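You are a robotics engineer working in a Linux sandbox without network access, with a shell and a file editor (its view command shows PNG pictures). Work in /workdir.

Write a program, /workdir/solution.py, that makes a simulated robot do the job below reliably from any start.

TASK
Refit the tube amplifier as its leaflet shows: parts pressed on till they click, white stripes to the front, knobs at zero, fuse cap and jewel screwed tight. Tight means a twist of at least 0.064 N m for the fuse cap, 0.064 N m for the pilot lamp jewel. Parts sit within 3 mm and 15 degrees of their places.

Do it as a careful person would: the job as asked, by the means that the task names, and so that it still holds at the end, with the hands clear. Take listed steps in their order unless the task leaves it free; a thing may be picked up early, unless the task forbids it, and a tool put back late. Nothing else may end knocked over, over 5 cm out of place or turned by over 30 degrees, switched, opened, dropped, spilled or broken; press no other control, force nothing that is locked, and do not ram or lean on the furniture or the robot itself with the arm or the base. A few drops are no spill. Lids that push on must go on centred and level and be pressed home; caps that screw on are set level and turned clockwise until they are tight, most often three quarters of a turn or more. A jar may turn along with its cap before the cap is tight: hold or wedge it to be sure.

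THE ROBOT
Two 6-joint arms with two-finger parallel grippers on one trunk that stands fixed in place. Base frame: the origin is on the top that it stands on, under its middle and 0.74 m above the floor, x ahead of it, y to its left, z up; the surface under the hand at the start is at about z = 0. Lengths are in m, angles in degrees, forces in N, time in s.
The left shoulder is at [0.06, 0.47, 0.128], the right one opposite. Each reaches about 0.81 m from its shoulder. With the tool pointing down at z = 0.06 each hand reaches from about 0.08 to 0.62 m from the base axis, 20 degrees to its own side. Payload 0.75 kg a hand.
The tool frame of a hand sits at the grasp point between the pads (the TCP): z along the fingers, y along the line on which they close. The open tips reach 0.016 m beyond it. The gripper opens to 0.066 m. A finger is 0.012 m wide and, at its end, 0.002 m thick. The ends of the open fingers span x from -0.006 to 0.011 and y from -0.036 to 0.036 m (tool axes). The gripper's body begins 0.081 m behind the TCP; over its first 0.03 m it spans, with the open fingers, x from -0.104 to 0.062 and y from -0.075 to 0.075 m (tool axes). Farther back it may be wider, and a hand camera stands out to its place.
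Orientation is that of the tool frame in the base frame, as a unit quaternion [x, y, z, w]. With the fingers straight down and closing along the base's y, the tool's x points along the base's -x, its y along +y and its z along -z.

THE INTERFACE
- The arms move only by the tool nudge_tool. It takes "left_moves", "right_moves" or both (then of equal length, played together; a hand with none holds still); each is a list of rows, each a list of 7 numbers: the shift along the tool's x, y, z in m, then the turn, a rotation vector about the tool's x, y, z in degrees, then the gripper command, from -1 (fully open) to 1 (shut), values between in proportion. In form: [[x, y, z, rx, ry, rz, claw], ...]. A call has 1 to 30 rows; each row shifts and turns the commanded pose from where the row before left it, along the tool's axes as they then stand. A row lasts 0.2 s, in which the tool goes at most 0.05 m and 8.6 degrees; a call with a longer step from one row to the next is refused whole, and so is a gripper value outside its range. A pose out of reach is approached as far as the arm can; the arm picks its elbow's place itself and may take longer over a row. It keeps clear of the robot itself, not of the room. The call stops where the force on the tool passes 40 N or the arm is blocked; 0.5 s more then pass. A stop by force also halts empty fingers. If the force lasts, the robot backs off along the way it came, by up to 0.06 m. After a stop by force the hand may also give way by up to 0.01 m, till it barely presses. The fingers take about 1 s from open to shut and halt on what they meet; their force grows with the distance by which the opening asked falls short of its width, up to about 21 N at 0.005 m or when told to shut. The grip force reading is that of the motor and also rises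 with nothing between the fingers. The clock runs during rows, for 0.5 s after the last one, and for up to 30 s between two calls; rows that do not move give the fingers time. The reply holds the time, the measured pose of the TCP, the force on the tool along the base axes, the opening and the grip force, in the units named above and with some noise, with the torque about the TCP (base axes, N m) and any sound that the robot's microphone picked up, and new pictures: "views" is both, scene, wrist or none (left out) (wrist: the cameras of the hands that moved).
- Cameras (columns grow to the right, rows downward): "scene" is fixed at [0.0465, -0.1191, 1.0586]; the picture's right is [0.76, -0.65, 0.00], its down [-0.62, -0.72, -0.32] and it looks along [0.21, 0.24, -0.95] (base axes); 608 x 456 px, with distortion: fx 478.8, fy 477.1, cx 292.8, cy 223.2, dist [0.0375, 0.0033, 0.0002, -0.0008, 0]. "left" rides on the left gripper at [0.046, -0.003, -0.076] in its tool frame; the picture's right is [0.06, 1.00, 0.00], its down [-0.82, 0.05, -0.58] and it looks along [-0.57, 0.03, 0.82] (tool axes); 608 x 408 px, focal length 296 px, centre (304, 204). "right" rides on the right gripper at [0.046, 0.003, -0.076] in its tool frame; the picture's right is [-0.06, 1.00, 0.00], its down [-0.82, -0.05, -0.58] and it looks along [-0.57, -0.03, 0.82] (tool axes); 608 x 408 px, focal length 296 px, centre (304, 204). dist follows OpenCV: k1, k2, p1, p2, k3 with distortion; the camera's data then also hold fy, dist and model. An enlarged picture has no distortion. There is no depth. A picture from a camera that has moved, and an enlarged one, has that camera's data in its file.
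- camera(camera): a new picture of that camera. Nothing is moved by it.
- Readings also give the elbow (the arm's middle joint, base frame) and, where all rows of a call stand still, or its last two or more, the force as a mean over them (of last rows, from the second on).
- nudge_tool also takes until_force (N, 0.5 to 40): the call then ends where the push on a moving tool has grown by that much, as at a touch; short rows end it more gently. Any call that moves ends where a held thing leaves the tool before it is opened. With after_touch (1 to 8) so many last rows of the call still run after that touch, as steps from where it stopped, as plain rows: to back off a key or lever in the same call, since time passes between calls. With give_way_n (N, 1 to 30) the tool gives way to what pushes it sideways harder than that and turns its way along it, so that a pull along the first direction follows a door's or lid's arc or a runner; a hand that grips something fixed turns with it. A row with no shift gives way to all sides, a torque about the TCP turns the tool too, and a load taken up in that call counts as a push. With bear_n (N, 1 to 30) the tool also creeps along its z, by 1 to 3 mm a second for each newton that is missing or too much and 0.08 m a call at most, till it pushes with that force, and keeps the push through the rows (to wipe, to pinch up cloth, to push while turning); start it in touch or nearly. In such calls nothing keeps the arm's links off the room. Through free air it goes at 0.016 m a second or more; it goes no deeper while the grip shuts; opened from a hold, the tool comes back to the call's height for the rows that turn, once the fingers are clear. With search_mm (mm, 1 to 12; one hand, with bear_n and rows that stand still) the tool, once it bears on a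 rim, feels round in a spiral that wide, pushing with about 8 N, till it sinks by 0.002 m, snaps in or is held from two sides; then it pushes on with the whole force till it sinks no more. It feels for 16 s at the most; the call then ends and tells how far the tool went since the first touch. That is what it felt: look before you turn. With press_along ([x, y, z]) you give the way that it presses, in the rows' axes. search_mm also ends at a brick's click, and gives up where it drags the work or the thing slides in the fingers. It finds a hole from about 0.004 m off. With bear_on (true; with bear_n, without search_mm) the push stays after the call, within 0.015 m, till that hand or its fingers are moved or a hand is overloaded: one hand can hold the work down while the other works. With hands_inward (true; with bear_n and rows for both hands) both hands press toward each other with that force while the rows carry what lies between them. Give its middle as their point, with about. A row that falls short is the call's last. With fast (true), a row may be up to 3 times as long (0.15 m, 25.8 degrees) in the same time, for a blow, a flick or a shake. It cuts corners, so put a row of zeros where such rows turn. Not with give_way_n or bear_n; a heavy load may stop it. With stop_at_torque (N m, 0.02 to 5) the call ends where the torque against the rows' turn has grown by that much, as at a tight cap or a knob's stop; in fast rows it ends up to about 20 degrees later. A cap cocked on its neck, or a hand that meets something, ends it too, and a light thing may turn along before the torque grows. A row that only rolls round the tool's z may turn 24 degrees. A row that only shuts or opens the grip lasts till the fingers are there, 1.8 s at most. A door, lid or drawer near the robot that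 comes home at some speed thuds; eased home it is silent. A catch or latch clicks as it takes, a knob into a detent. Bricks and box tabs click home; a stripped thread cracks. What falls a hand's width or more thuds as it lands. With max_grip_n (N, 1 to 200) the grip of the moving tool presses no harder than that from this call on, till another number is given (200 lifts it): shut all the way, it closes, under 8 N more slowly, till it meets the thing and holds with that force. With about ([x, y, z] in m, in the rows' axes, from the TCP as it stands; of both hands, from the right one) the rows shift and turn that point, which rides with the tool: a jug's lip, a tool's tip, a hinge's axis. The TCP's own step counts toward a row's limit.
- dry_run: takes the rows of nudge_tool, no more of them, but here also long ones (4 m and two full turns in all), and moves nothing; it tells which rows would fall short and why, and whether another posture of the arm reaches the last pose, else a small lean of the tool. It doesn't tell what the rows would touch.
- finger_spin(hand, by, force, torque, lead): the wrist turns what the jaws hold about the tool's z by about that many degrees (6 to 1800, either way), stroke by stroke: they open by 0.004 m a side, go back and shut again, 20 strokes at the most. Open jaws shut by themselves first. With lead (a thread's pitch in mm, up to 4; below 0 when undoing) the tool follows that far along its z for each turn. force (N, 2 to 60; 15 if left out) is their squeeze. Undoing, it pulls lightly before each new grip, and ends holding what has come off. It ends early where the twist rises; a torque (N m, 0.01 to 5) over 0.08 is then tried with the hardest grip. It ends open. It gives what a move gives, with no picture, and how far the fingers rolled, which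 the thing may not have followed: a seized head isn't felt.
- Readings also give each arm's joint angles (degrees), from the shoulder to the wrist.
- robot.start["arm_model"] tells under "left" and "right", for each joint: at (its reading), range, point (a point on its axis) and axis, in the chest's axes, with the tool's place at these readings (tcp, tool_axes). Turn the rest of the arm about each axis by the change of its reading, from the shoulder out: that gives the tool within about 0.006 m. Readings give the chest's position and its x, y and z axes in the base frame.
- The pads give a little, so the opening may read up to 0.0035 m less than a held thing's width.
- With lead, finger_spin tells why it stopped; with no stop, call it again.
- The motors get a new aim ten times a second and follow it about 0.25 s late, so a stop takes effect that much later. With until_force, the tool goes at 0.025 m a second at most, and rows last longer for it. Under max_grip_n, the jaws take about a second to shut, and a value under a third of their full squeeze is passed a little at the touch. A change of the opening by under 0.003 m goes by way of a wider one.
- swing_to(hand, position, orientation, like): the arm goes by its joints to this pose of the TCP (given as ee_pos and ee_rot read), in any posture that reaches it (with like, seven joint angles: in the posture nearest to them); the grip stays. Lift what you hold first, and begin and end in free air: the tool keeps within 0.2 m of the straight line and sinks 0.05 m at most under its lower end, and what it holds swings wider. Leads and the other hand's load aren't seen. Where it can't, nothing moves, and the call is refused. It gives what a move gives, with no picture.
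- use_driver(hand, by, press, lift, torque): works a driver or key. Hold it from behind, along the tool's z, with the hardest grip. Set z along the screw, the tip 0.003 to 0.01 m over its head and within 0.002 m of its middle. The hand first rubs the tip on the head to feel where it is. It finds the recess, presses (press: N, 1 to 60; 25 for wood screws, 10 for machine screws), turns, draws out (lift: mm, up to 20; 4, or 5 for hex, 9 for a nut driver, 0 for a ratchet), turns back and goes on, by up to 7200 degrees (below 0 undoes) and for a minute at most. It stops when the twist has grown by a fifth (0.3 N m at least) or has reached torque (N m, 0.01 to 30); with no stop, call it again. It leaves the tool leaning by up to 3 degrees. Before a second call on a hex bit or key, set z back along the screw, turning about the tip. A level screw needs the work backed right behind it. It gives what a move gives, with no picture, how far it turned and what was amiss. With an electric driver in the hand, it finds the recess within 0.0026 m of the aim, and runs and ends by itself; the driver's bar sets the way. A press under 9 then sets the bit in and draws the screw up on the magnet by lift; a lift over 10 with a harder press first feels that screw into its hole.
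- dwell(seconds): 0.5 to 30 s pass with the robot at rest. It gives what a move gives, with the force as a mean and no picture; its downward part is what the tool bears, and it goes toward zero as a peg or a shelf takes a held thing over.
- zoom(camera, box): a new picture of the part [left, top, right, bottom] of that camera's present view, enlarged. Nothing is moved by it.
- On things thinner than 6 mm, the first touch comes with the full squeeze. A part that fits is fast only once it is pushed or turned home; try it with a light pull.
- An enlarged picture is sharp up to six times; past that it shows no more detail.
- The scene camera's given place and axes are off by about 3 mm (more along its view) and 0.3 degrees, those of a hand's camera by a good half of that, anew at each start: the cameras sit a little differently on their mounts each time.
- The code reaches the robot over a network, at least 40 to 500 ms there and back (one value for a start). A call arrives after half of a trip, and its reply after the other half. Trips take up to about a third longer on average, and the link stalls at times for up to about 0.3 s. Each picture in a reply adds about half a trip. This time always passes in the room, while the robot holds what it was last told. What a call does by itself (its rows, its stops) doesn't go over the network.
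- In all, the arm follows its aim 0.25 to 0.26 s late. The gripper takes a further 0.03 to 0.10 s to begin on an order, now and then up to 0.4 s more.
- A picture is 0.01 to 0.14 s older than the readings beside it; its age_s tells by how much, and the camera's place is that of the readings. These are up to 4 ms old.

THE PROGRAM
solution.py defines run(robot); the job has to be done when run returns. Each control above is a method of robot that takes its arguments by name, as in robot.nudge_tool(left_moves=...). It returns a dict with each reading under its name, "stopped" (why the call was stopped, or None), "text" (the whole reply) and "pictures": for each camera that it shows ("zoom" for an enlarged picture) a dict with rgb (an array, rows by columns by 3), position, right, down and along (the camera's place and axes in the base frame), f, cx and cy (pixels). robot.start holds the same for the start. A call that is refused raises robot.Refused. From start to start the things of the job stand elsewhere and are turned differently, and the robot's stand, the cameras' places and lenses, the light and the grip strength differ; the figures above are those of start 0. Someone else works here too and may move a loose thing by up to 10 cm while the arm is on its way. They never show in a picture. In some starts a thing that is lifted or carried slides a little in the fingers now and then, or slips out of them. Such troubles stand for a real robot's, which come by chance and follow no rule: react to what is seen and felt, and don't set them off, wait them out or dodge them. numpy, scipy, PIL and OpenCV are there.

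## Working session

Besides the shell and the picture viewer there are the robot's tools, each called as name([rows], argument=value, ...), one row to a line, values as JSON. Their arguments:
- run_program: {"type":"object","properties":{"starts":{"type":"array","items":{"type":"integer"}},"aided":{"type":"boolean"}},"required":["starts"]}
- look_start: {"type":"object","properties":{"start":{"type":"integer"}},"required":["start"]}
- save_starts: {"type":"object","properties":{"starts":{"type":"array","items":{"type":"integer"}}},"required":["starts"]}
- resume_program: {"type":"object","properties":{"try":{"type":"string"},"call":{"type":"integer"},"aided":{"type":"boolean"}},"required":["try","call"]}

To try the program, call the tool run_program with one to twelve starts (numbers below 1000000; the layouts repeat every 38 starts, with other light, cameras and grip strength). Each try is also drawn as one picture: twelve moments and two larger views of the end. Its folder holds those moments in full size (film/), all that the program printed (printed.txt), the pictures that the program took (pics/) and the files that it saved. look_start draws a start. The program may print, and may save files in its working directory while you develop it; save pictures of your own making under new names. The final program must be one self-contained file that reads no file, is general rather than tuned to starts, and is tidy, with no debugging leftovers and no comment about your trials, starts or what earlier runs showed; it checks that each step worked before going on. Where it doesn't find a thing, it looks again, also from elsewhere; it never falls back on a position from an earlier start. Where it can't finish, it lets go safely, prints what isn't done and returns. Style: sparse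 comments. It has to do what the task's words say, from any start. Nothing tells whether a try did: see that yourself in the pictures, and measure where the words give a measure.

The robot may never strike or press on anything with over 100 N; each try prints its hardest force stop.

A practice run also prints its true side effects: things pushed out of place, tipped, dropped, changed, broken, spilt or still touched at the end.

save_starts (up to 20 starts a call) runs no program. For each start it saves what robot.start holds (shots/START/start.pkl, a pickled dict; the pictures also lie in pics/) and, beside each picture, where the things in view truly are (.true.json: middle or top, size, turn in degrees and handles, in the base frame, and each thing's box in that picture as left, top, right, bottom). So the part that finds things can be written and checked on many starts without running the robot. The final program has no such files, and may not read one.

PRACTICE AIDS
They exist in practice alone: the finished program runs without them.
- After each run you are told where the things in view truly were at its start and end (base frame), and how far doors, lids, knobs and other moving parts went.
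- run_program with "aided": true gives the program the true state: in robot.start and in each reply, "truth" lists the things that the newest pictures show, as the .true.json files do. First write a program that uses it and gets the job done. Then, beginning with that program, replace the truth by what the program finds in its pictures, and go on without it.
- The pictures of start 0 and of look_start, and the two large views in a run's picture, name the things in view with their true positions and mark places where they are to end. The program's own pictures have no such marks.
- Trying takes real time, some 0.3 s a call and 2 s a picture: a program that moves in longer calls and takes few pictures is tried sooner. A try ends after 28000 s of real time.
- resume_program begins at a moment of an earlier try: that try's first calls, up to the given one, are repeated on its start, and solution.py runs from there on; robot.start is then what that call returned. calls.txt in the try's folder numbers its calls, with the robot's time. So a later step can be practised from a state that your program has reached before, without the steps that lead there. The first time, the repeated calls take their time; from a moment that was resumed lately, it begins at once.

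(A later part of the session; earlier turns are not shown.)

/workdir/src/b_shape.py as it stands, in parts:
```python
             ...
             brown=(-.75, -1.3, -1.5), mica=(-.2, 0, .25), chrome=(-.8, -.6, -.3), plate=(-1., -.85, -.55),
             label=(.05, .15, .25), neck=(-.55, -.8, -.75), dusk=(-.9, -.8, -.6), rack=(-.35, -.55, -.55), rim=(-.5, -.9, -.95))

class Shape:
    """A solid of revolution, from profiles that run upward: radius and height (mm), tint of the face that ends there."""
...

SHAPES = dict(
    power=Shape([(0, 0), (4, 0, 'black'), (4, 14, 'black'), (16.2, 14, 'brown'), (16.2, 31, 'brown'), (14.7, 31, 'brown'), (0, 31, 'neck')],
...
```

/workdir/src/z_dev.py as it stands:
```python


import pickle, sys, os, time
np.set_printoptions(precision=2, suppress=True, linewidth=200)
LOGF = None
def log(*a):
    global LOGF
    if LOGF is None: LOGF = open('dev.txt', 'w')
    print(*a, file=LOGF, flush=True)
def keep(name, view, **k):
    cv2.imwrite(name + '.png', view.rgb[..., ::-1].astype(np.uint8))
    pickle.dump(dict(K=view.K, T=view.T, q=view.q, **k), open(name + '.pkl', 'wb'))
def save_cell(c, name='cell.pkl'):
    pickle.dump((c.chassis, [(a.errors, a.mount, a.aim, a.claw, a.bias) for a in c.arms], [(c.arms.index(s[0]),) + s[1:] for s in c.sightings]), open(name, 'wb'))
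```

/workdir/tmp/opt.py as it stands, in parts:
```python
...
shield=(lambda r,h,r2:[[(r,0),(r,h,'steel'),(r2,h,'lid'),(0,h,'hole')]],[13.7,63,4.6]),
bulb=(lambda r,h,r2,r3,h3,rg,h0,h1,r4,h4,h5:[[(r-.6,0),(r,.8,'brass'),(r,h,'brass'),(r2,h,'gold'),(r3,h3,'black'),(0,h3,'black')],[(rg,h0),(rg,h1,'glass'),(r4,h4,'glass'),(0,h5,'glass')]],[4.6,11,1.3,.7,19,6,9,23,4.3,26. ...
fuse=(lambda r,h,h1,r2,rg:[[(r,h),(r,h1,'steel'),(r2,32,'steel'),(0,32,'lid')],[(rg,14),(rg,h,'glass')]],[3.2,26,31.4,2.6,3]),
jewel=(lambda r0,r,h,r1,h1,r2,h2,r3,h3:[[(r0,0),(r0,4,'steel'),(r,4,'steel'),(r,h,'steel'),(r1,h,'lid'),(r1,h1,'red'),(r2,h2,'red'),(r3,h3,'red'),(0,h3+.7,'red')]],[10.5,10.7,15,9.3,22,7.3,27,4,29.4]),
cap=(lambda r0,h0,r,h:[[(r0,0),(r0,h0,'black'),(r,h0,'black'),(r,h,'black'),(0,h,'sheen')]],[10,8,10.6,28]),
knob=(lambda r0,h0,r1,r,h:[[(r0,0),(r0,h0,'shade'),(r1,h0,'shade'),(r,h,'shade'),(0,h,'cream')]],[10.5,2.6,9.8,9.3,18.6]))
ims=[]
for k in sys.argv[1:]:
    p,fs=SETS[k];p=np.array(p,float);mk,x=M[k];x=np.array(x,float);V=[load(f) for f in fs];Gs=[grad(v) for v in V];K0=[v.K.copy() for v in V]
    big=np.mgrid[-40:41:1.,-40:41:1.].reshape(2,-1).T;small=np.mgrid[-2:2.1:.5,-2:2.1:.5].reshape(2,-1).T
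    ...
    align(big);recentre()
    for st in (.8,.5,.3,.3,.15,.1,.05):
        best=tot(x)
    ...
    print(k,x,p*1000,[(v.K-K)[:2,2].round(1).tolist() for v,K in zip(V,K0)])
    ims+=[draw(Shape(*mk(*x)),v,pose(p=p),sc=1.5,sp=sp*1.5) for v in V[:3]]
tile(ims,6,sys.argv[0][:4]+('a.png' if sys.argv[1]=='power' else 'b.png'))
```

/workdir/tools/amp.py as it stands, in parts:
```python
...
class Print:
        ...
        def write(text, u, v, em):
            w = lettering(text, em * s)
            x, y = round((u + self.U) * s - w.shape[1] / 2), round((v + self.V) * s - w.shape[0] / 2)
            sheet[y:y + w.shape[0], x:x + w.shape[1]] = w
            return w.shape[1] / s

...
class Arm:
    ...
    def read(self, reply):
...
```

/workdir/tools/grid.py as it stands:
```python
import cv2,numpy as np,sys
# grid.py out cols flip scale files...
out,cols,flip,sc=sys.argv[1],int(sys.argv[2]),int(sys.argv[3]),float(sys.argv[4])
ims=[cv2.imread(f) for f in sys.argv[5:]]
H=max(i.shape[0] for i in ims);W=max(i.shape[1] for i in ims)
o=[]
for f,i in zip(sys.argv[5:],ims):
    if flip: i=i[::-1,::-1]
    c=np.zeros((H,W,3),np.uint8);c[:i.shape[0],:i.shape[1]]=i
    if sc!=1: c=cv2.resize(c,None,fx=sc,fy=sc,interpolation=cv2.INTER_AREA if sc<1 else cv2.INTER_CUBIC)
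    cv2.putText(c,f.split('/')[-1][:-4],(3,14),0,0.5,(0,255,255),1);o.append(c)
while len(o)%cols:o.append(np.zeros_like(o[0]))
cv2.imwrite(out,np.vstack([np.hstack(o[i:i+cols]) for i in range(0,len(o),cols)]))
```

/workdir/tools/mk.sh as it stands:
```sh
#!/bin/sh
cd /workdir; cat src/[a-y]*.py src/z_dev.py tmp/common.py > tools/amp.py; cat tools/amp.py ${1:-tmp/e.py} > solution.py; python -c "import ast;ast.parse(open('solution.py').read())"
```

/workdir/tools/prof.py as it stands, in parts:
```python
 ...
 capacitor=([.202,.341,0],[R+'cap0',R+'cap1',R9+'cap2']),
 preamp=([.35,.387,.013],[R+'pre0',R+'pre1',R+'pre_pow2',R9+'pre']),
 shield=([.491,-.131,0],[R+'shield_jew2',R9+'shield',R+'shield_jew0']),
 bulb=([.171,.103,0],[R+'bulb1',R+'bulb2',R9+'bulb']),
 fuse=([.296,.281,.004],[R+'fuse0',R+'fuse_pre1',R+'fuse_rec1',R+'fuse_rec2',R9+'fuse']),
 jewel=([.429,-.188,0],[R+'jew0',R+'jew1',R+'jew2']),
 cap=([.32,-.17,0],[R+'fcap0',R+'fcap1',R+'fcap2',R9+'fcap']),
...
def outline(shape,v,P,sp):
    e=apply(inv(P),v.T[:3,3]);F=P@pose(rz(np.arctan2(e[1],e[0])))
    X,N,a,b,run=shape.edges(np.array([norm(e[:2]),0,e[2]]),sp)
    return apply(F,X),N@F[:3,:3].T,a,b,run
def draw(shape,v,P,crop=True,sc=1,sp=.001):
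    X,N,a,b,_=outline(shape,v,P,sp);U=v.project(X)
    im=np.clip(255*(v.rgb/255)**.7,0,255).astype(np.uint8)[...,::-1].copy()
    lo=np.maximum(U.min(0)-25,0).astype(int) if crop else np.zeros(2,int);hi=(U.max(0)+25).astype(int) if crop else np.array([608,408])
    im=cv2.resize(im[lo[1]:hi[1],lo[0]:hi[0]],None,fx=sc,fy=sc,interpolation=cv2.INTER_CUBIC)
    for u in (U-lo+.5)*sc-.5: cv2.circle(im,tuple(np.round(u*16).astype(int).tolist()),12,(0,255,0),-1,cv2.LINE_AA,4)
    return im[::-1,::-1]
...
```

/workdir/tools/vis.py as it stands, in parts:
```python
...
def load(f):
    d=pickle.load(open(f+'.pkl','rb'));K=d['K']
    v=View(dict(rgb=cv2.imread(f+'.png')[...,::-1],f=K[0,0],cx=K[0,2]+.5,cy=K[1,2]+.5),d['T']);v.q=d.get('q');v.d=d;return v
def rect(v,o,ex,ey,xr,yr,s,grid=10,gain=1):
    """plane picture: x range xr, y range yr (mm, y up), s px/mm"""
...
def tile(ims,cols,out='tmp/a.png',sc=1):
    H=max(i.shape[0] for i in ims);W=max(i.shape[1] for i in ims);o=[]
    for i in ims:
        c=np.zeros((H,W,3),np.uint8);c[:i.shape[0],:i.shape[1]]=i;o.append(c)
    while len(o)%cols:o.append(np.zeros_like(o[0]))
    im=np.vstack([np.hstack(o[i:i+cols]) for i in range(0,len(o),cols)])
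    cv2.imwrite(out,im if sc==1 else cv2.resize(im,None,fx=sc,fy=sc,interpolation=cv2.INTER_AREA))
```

View /workdir/tmp/a.png

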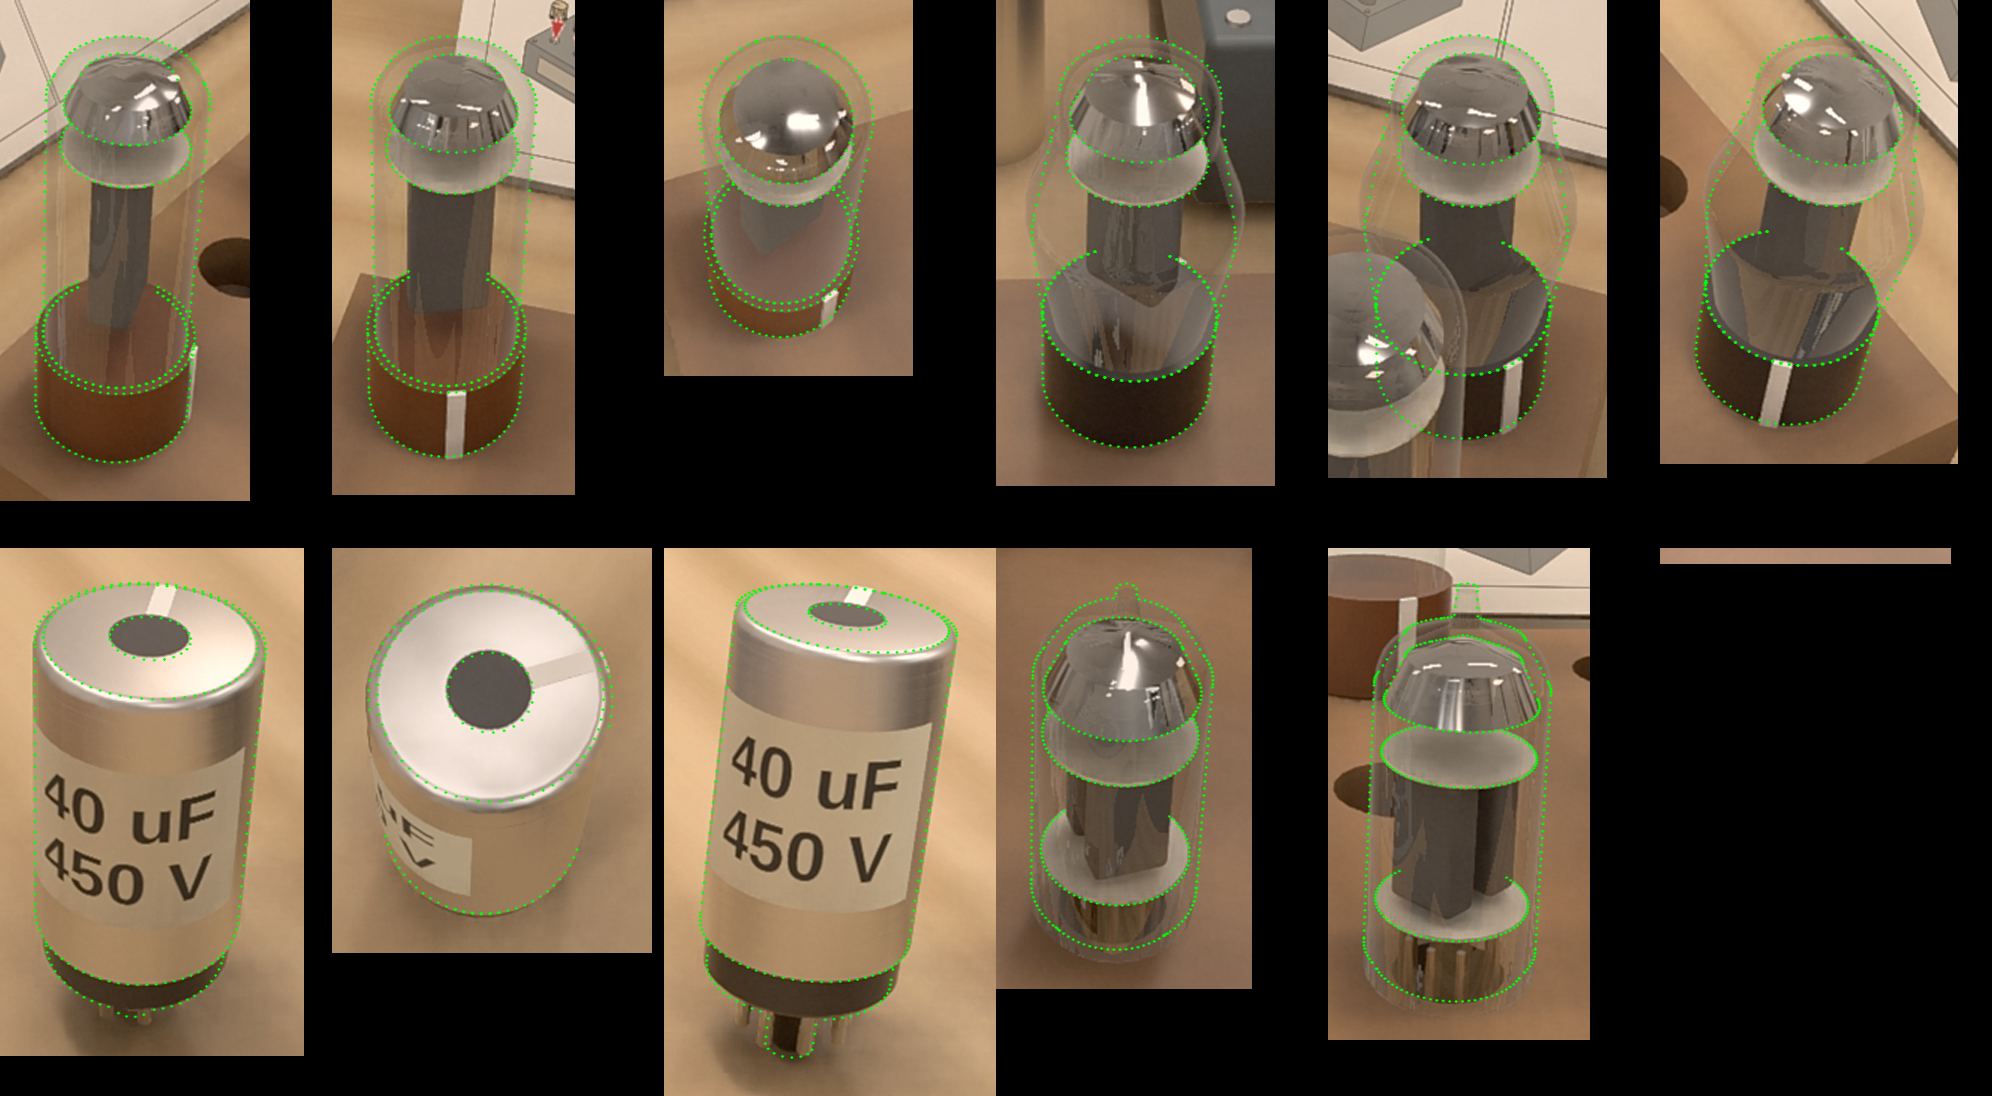

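View /workdir/tmp/b.png

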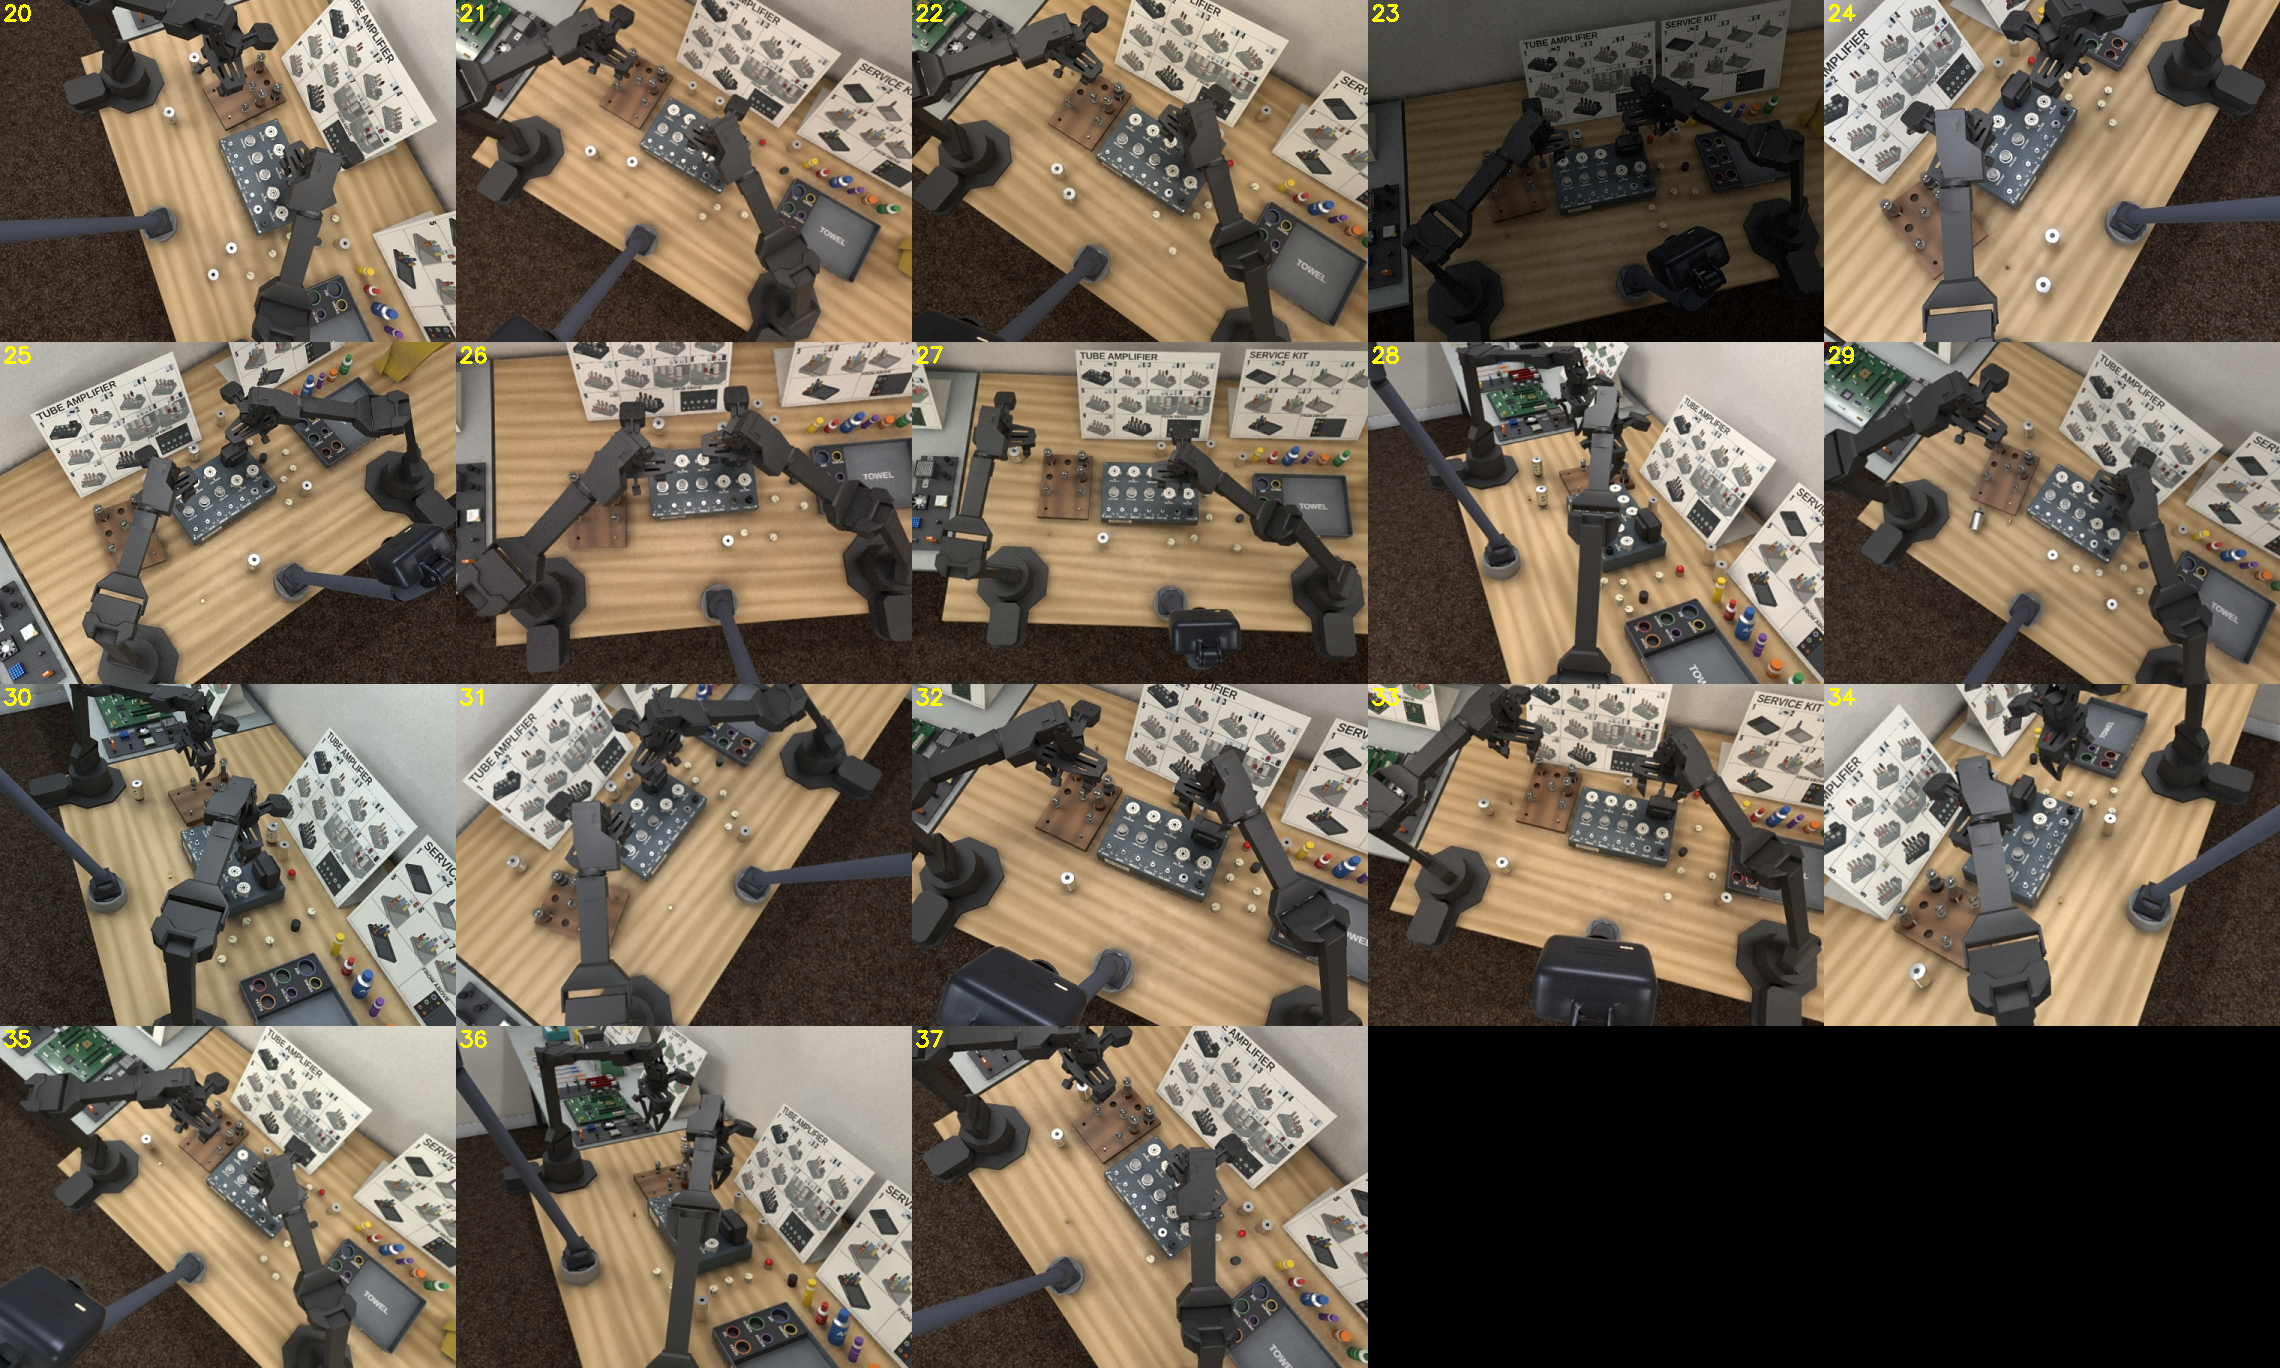

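```bash
cd /workdir && python - <<'E'
s=open('tools/prof.py').read()
s=s.replace("R+'pre_pow2',R9+'pre'","R9+'pre'").replace("[R+'bulb1',R+'bulb2',R9+'bulb']","[R+'bulb1',R+'bulb2']").replace("R+'fuse_rec1',R+'fuse_rec2',R9+'fuse'","R9+'fuse'")
s=s.replace("[.491,-.131,0]","[.492,-.130,.003]").replace("[.429,-.188,0]","[.429,-.187,0.002]").replace("[.171,.103,0]","[.172,.104,0]")
open('tools/prof.py','w').write(s)
s=open('tmp/opt.py').read()
s=s.replace("sys.argv[1]=='power'","sys.argv[1]=='preamp'").replace("for v in V[:3]]","for v in V[:3]]")
open('tmp/opt.py','w').write(s)
E
(python tmp/opt.py preamp bulb fuse shield & python tmp/opt.py jewel cap knob; wait); python - <<'E'
import cv2,numpy as np
a,b=cv2.imread('/workdir/tmp/a.png'),cv2.imread('/workdir/tmp/b.png');f=lambda i:cv2.resize(i,(1800,i.shape[0]*1800//i.shape[1]),interpolation=cv2.INTER_AREA)
cv2.imwrite('/workdir/tmp/a.png',np.vstack([f(a),f(b)]))
E
```

```text
jewel [10.55 10.55 16.05  9.35 22.55  7.5  27.    4.95 29.55] [ 427.95 -188.58    2.33] [[-6.5, -3.3], [2.2, 1.0], [1.8, 5.8]]
cap [10.6   8.8  11.6  27.65] [ 320.86 -169.61    1.2 ] [[-2.4, 3.2], [-4.6, 0.8], [2.3, -6.2], [4.5, -1.2]]
knob [10.55  4.35  9.45 10.2  17.5 ] [ 428.93 -146.29    4.77] [[-1.7, -0.3], [0.8, 0.9], [2.1, -0.5]]
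preamp [ 9.65 15.15 34.5   9.45 41.35  7.   46.85 49.8  10.75 45.9   6.05 50.35 52.05] [346.6  386.87  14.74] [[-0.2, -1.3], [-1.3, -0.2], [0.5, 1.4]]
bulb [ 4.65 10.3   1.35 -0.6  19.3   5.2   9.45 25.4   3.2  28.15 28.  ] [173.68 107.97  -0.04] [[-3.5, 2.2], [-2.6, -3.0]]
fuse [ 3.2  26.   31.75  2.7   2.75] [293.95 280.26   4.02] [[-1.5, 4.0], [-1.4, -4.0], [1.6, 1.0]]
shield [14.05 63.85  4.95] [ 492.07 -130.26    2.03] [[-0.3, -0.1], [-0.0, -0.4], [0.4, 0.4]]
```

View /workdir/tmp/a.png

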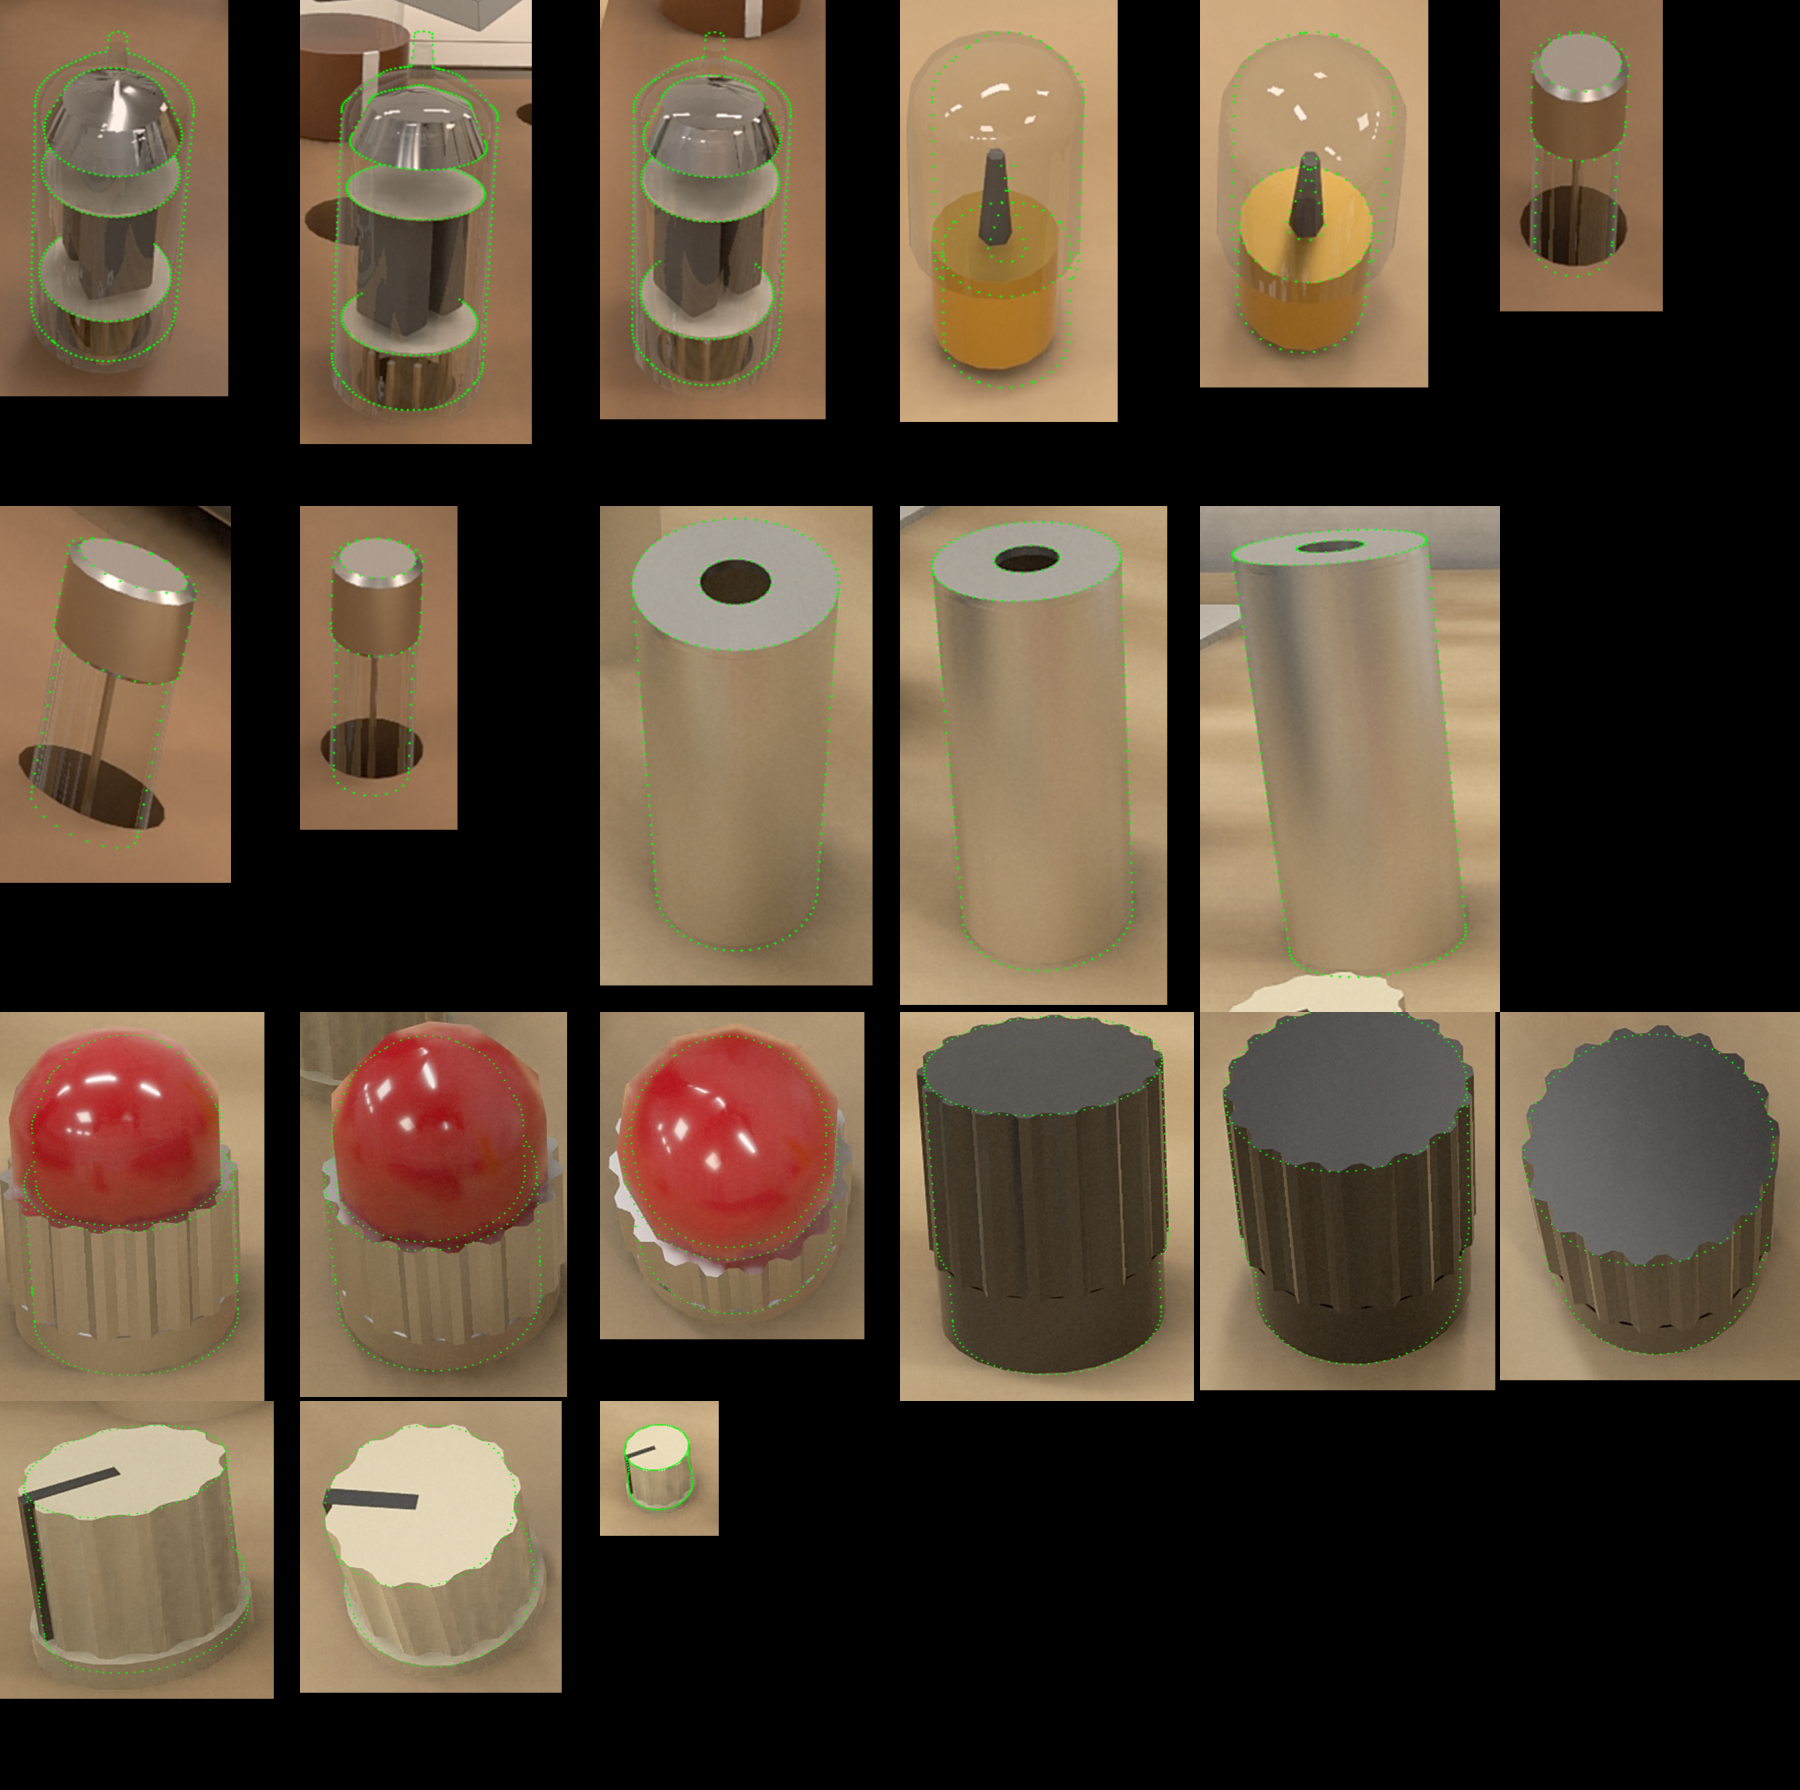

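```bash
cd /workdir && python - <<'E'
s=open('tmp/opt.py').read()
s=s.replace("[10.5,10.7,15,9.3,22,7.3,27,4,29.4]","[11.6,12,15,10.6,22,8.3,27,4.5,29.6]").replace("[10,8,10.6,28]","[11.3,8,11.9,28]").replace("[4.6,11,1.3,.7,19,6,9,23,4.3,26.5,28]","[4.3,10.5,1.1,.6,18,6,9.5,22,4.3,26.3,28]").replace("[10.5,2.6,9.8,9.3,18.6]","[11,2.4,10.1,10.1,19]")
s=s.replace("V=[load(f) for f in fs];","V=[down(load(f)) for f in fs];").replace("ims=[]\n","""ims=[]
def down(v):
    if v.K[0,0]<900: return v
    k=.4;v.rgb=cv2.resize(v.rgb,None,fx=k,fy=k,interpolation=cv2.INTER_AREA);v.K[:2,2]=(v.K[:2,2]+.5)*k-.5;v.K[0,0]*=k;v.K[1,1]*=k;return v
""").replace("sc=1.5","sc=3").replace("(.8,.5,.3,.3,.15,.1,.05)","(.4,.3,.2,.15,.1,.05)").replace("sys.argv[1]=='preamp'","sys.argv[1]=='bulb'")
open('tmp/opt.py','w').write(s)
E
python tmp/opt.py bulb jewel cap knob
```

```text
bulb [ 4.55  9.9   1.3   0.55 18.3   6.25 10.   23.1   3.9  26.3  28.  ] [174.14 108.62   1.44] [[-1.1, 0.7], [-0.9, -1.0]]
jewel [12.5  11.8  15.75 10.4  22.2   7.5  27.4   3.8  29.3 ] [ 428.67 -188.05    2.6 ] [[-0.3, -0.3], [-1.7, 1.1], [1.3, -1.3]]
cap [11.2   8.85 11.75 27.3 ] [ 321.11 -169.45    1.54] [[0.1, 0.6], [-1.6, 0.8], [0.9, -1.5], [-0.3, -0.6]]
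knob [11.4   1.35 10.7  10.25 19.1 ] [ 429.34 -145.73    2.56] [[-0.2, 0.5], [-0.5, -0.3], [1.0, -0.4]]
```

View /workdir/tmp/a.png

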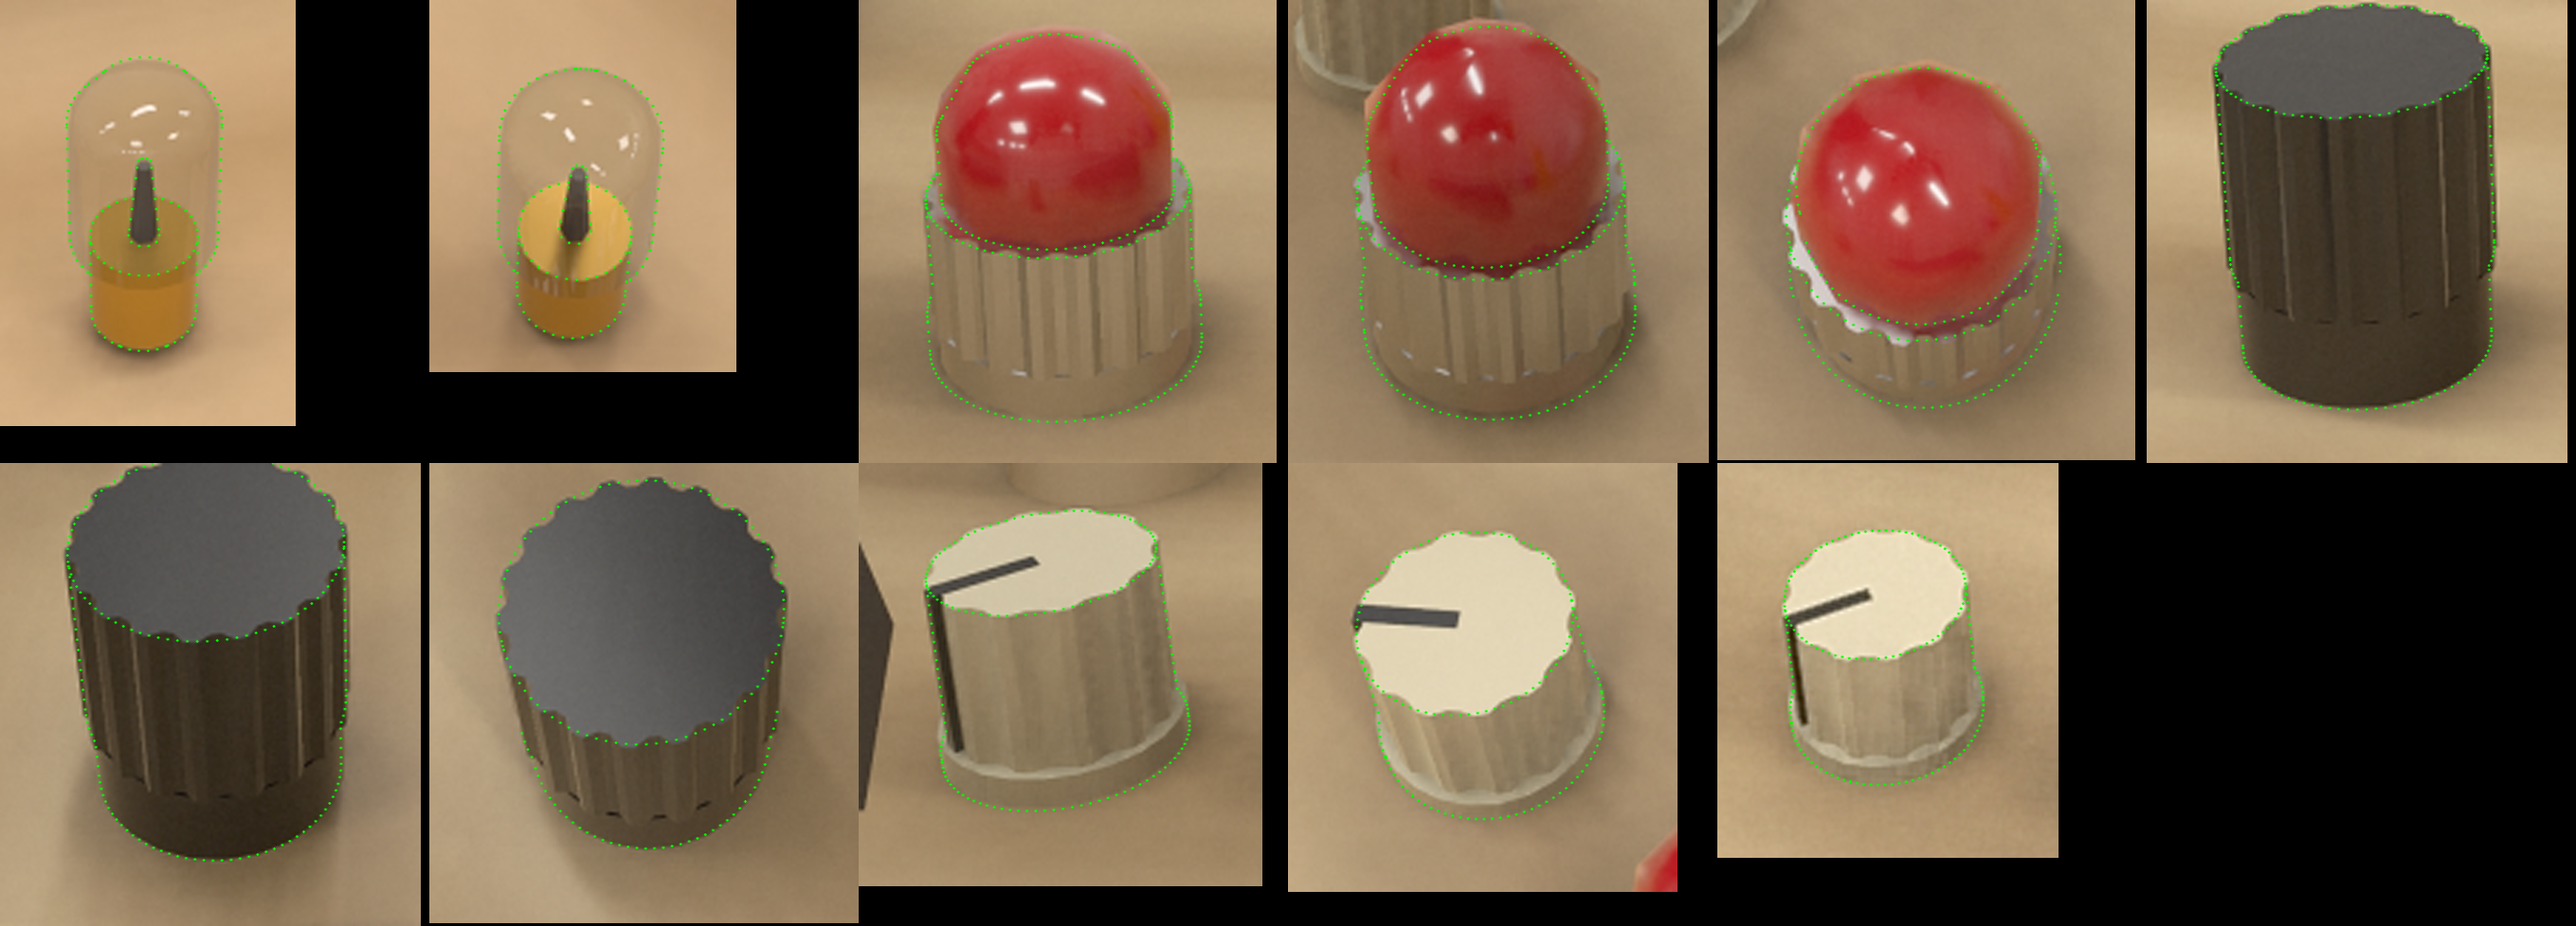

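```bash
cd /workdir && python - <<'E'
s=open('src/b_shape.py').read()
i=s.index('SHAPES = dict(')
s=s[:i]+'''PEG = [(0, 0), (4, 0, 'black'), (4, 14, 'black')]
SHAPES = dict(
    power=Shape(PEG + [(16.15, 14, 'brown'), (16.15, 33.3, 'brown'), (14.7, 33.3, 'rim'), (0, 33.3, 'neck')],
                [(7, 42), (7, 79.5, 'plate')], [(0, 80.5), (12.05, 80.5, 'mica')],
                [(11.5, 89.4), (8.3, 95.5, 'chrome'), (0, 98, 'chrome')],
                [(14.7, 33.3), (14.7, 91.5, 'glass'), (12.2, 96.7, 'glass'), (6, 100, 'glass'), (0, 101, 'glass')]),
    rectifier=Shape(PEG + [(16.15, 14, 'black'), (16.15, 33, 'black'), (14.5, 33, 'sheen'), (0, 33, 'dusk')],
                    [(6, 42), (6, 70, 'plate')], [(0, 71), (12.05, 71, 'mica')],
                    [(11.5, 80), (8.4, 86, 'chrome'), (0, 88.5, 'chrome')],
                    [(14.5, 33), (19, 54, 'glass'), (14.3, 73, 'glass'), (13, 85, 'glass'), (7, 91, 'glass'), (0, 92, 'glass')]),
    capacitor=Shape(PEG + [(16, 14, 'black'), (16, 22, 'black'), (17.4, 22, 'steel'), (17.4, 74.5, 'steel'),
                           (15.9, 76, 'steel'), (6, 76, 'lid'), (0, 76, 'dot')]),
    preamp=Shape([(0, 16), (9.65, 16, 'mica')], [(6.5, 18), (6.5, 34.4, 'plate')], [(0, 35.4), (9.65, 35.4, 'mica')],
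                 [(9.45, 42.2), (7, 47.7, 'chrome'), (0, 50.5, 'chrome')],
                 [(9.7, 7), (10.9, 9, 'glass'), (10.9, 45.5, 'glass'), (7, 51, 'glass'), (1.3, 53, 'glass'), (1.1, 57, 'glass')]),
    shield=Shape([(14.05, 0), (14.05, 63.3, 'steel'), (4.95, 63.3, 'lid'), (0, 63.3, 'hole')]),
    bulb=Shape([(4, 0), (4.55, .8, 'brass'), (4.55, 10, 'brass'), (1.25, 10, 'gold'), (.6, 18.3, 'stem'), (0, 18.3, 'stem')],
               [(6.2, 10), (6.2, 23, 'glass'), (4, 26.6, 'glass'), (0, 28, 'glass')]),
    fuse=Shape([(3.2, 0), (3.2, 6, 'steel'), (0, 6, 'dot')], [(3.2, 26), (3.2, 31.5, 'steel'), (2.65, 32, 'steel'), (0, 32, 'lid')],
               [(2.85, 6), (2.85, 26, 'glass')]),
    jewel=Shape([(11.6, 0), (11.6, 4, 'steel'), (11.9, 15.8, 'steel'), (10.4, 15.8, 'mica'), (10.4, 22.4, 'red'),
                 (7.6, 27.6, 'red'), (3.8, 29.6, 'red'), (0, 30, 'red')]),
    cap=Shape([(11.2, 0), (11.2, 8.8, 'black'), (11.75, 8.8, 'black'), (11.75, 27.5, 'black'), (0, 27.5, 'sheen')]),
    knob=Shape([(11.3, 0), (11.3, 2.3, 'shade'), (10.3, 2.3, 'shade'), (10.25, 19.1, 'shade'), (0, 19.1, 'cream')]))
'''
s=s.replace("rim=(-.5, -.9, -.95))","rim=(-.5, -.9, -.95), stem=(-1.1, -.95, -.7))")
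open('src/b_shape.py','w').write(s)
E
tools/mk.sh
cat > tmp/m.py <<'E'
import sys; sys.path.insert(0,'tools')
from vis import *
R='runs/014_start15/'
ims=[rect(load(R+n),[.375,.333,.020],[0,-1,0],[1,0,0],(-100,100),(-130,130),3.4,10,.7) for n in ('w_pow2','w_rec1','w_rec2')]
tile(ims,3)
E
python tmp/m.py; R=runs/014_start15; python tools/grid.py tmp/b.png 2 1 1.2 $R/leaf*.png
```

```text
(no output)
```

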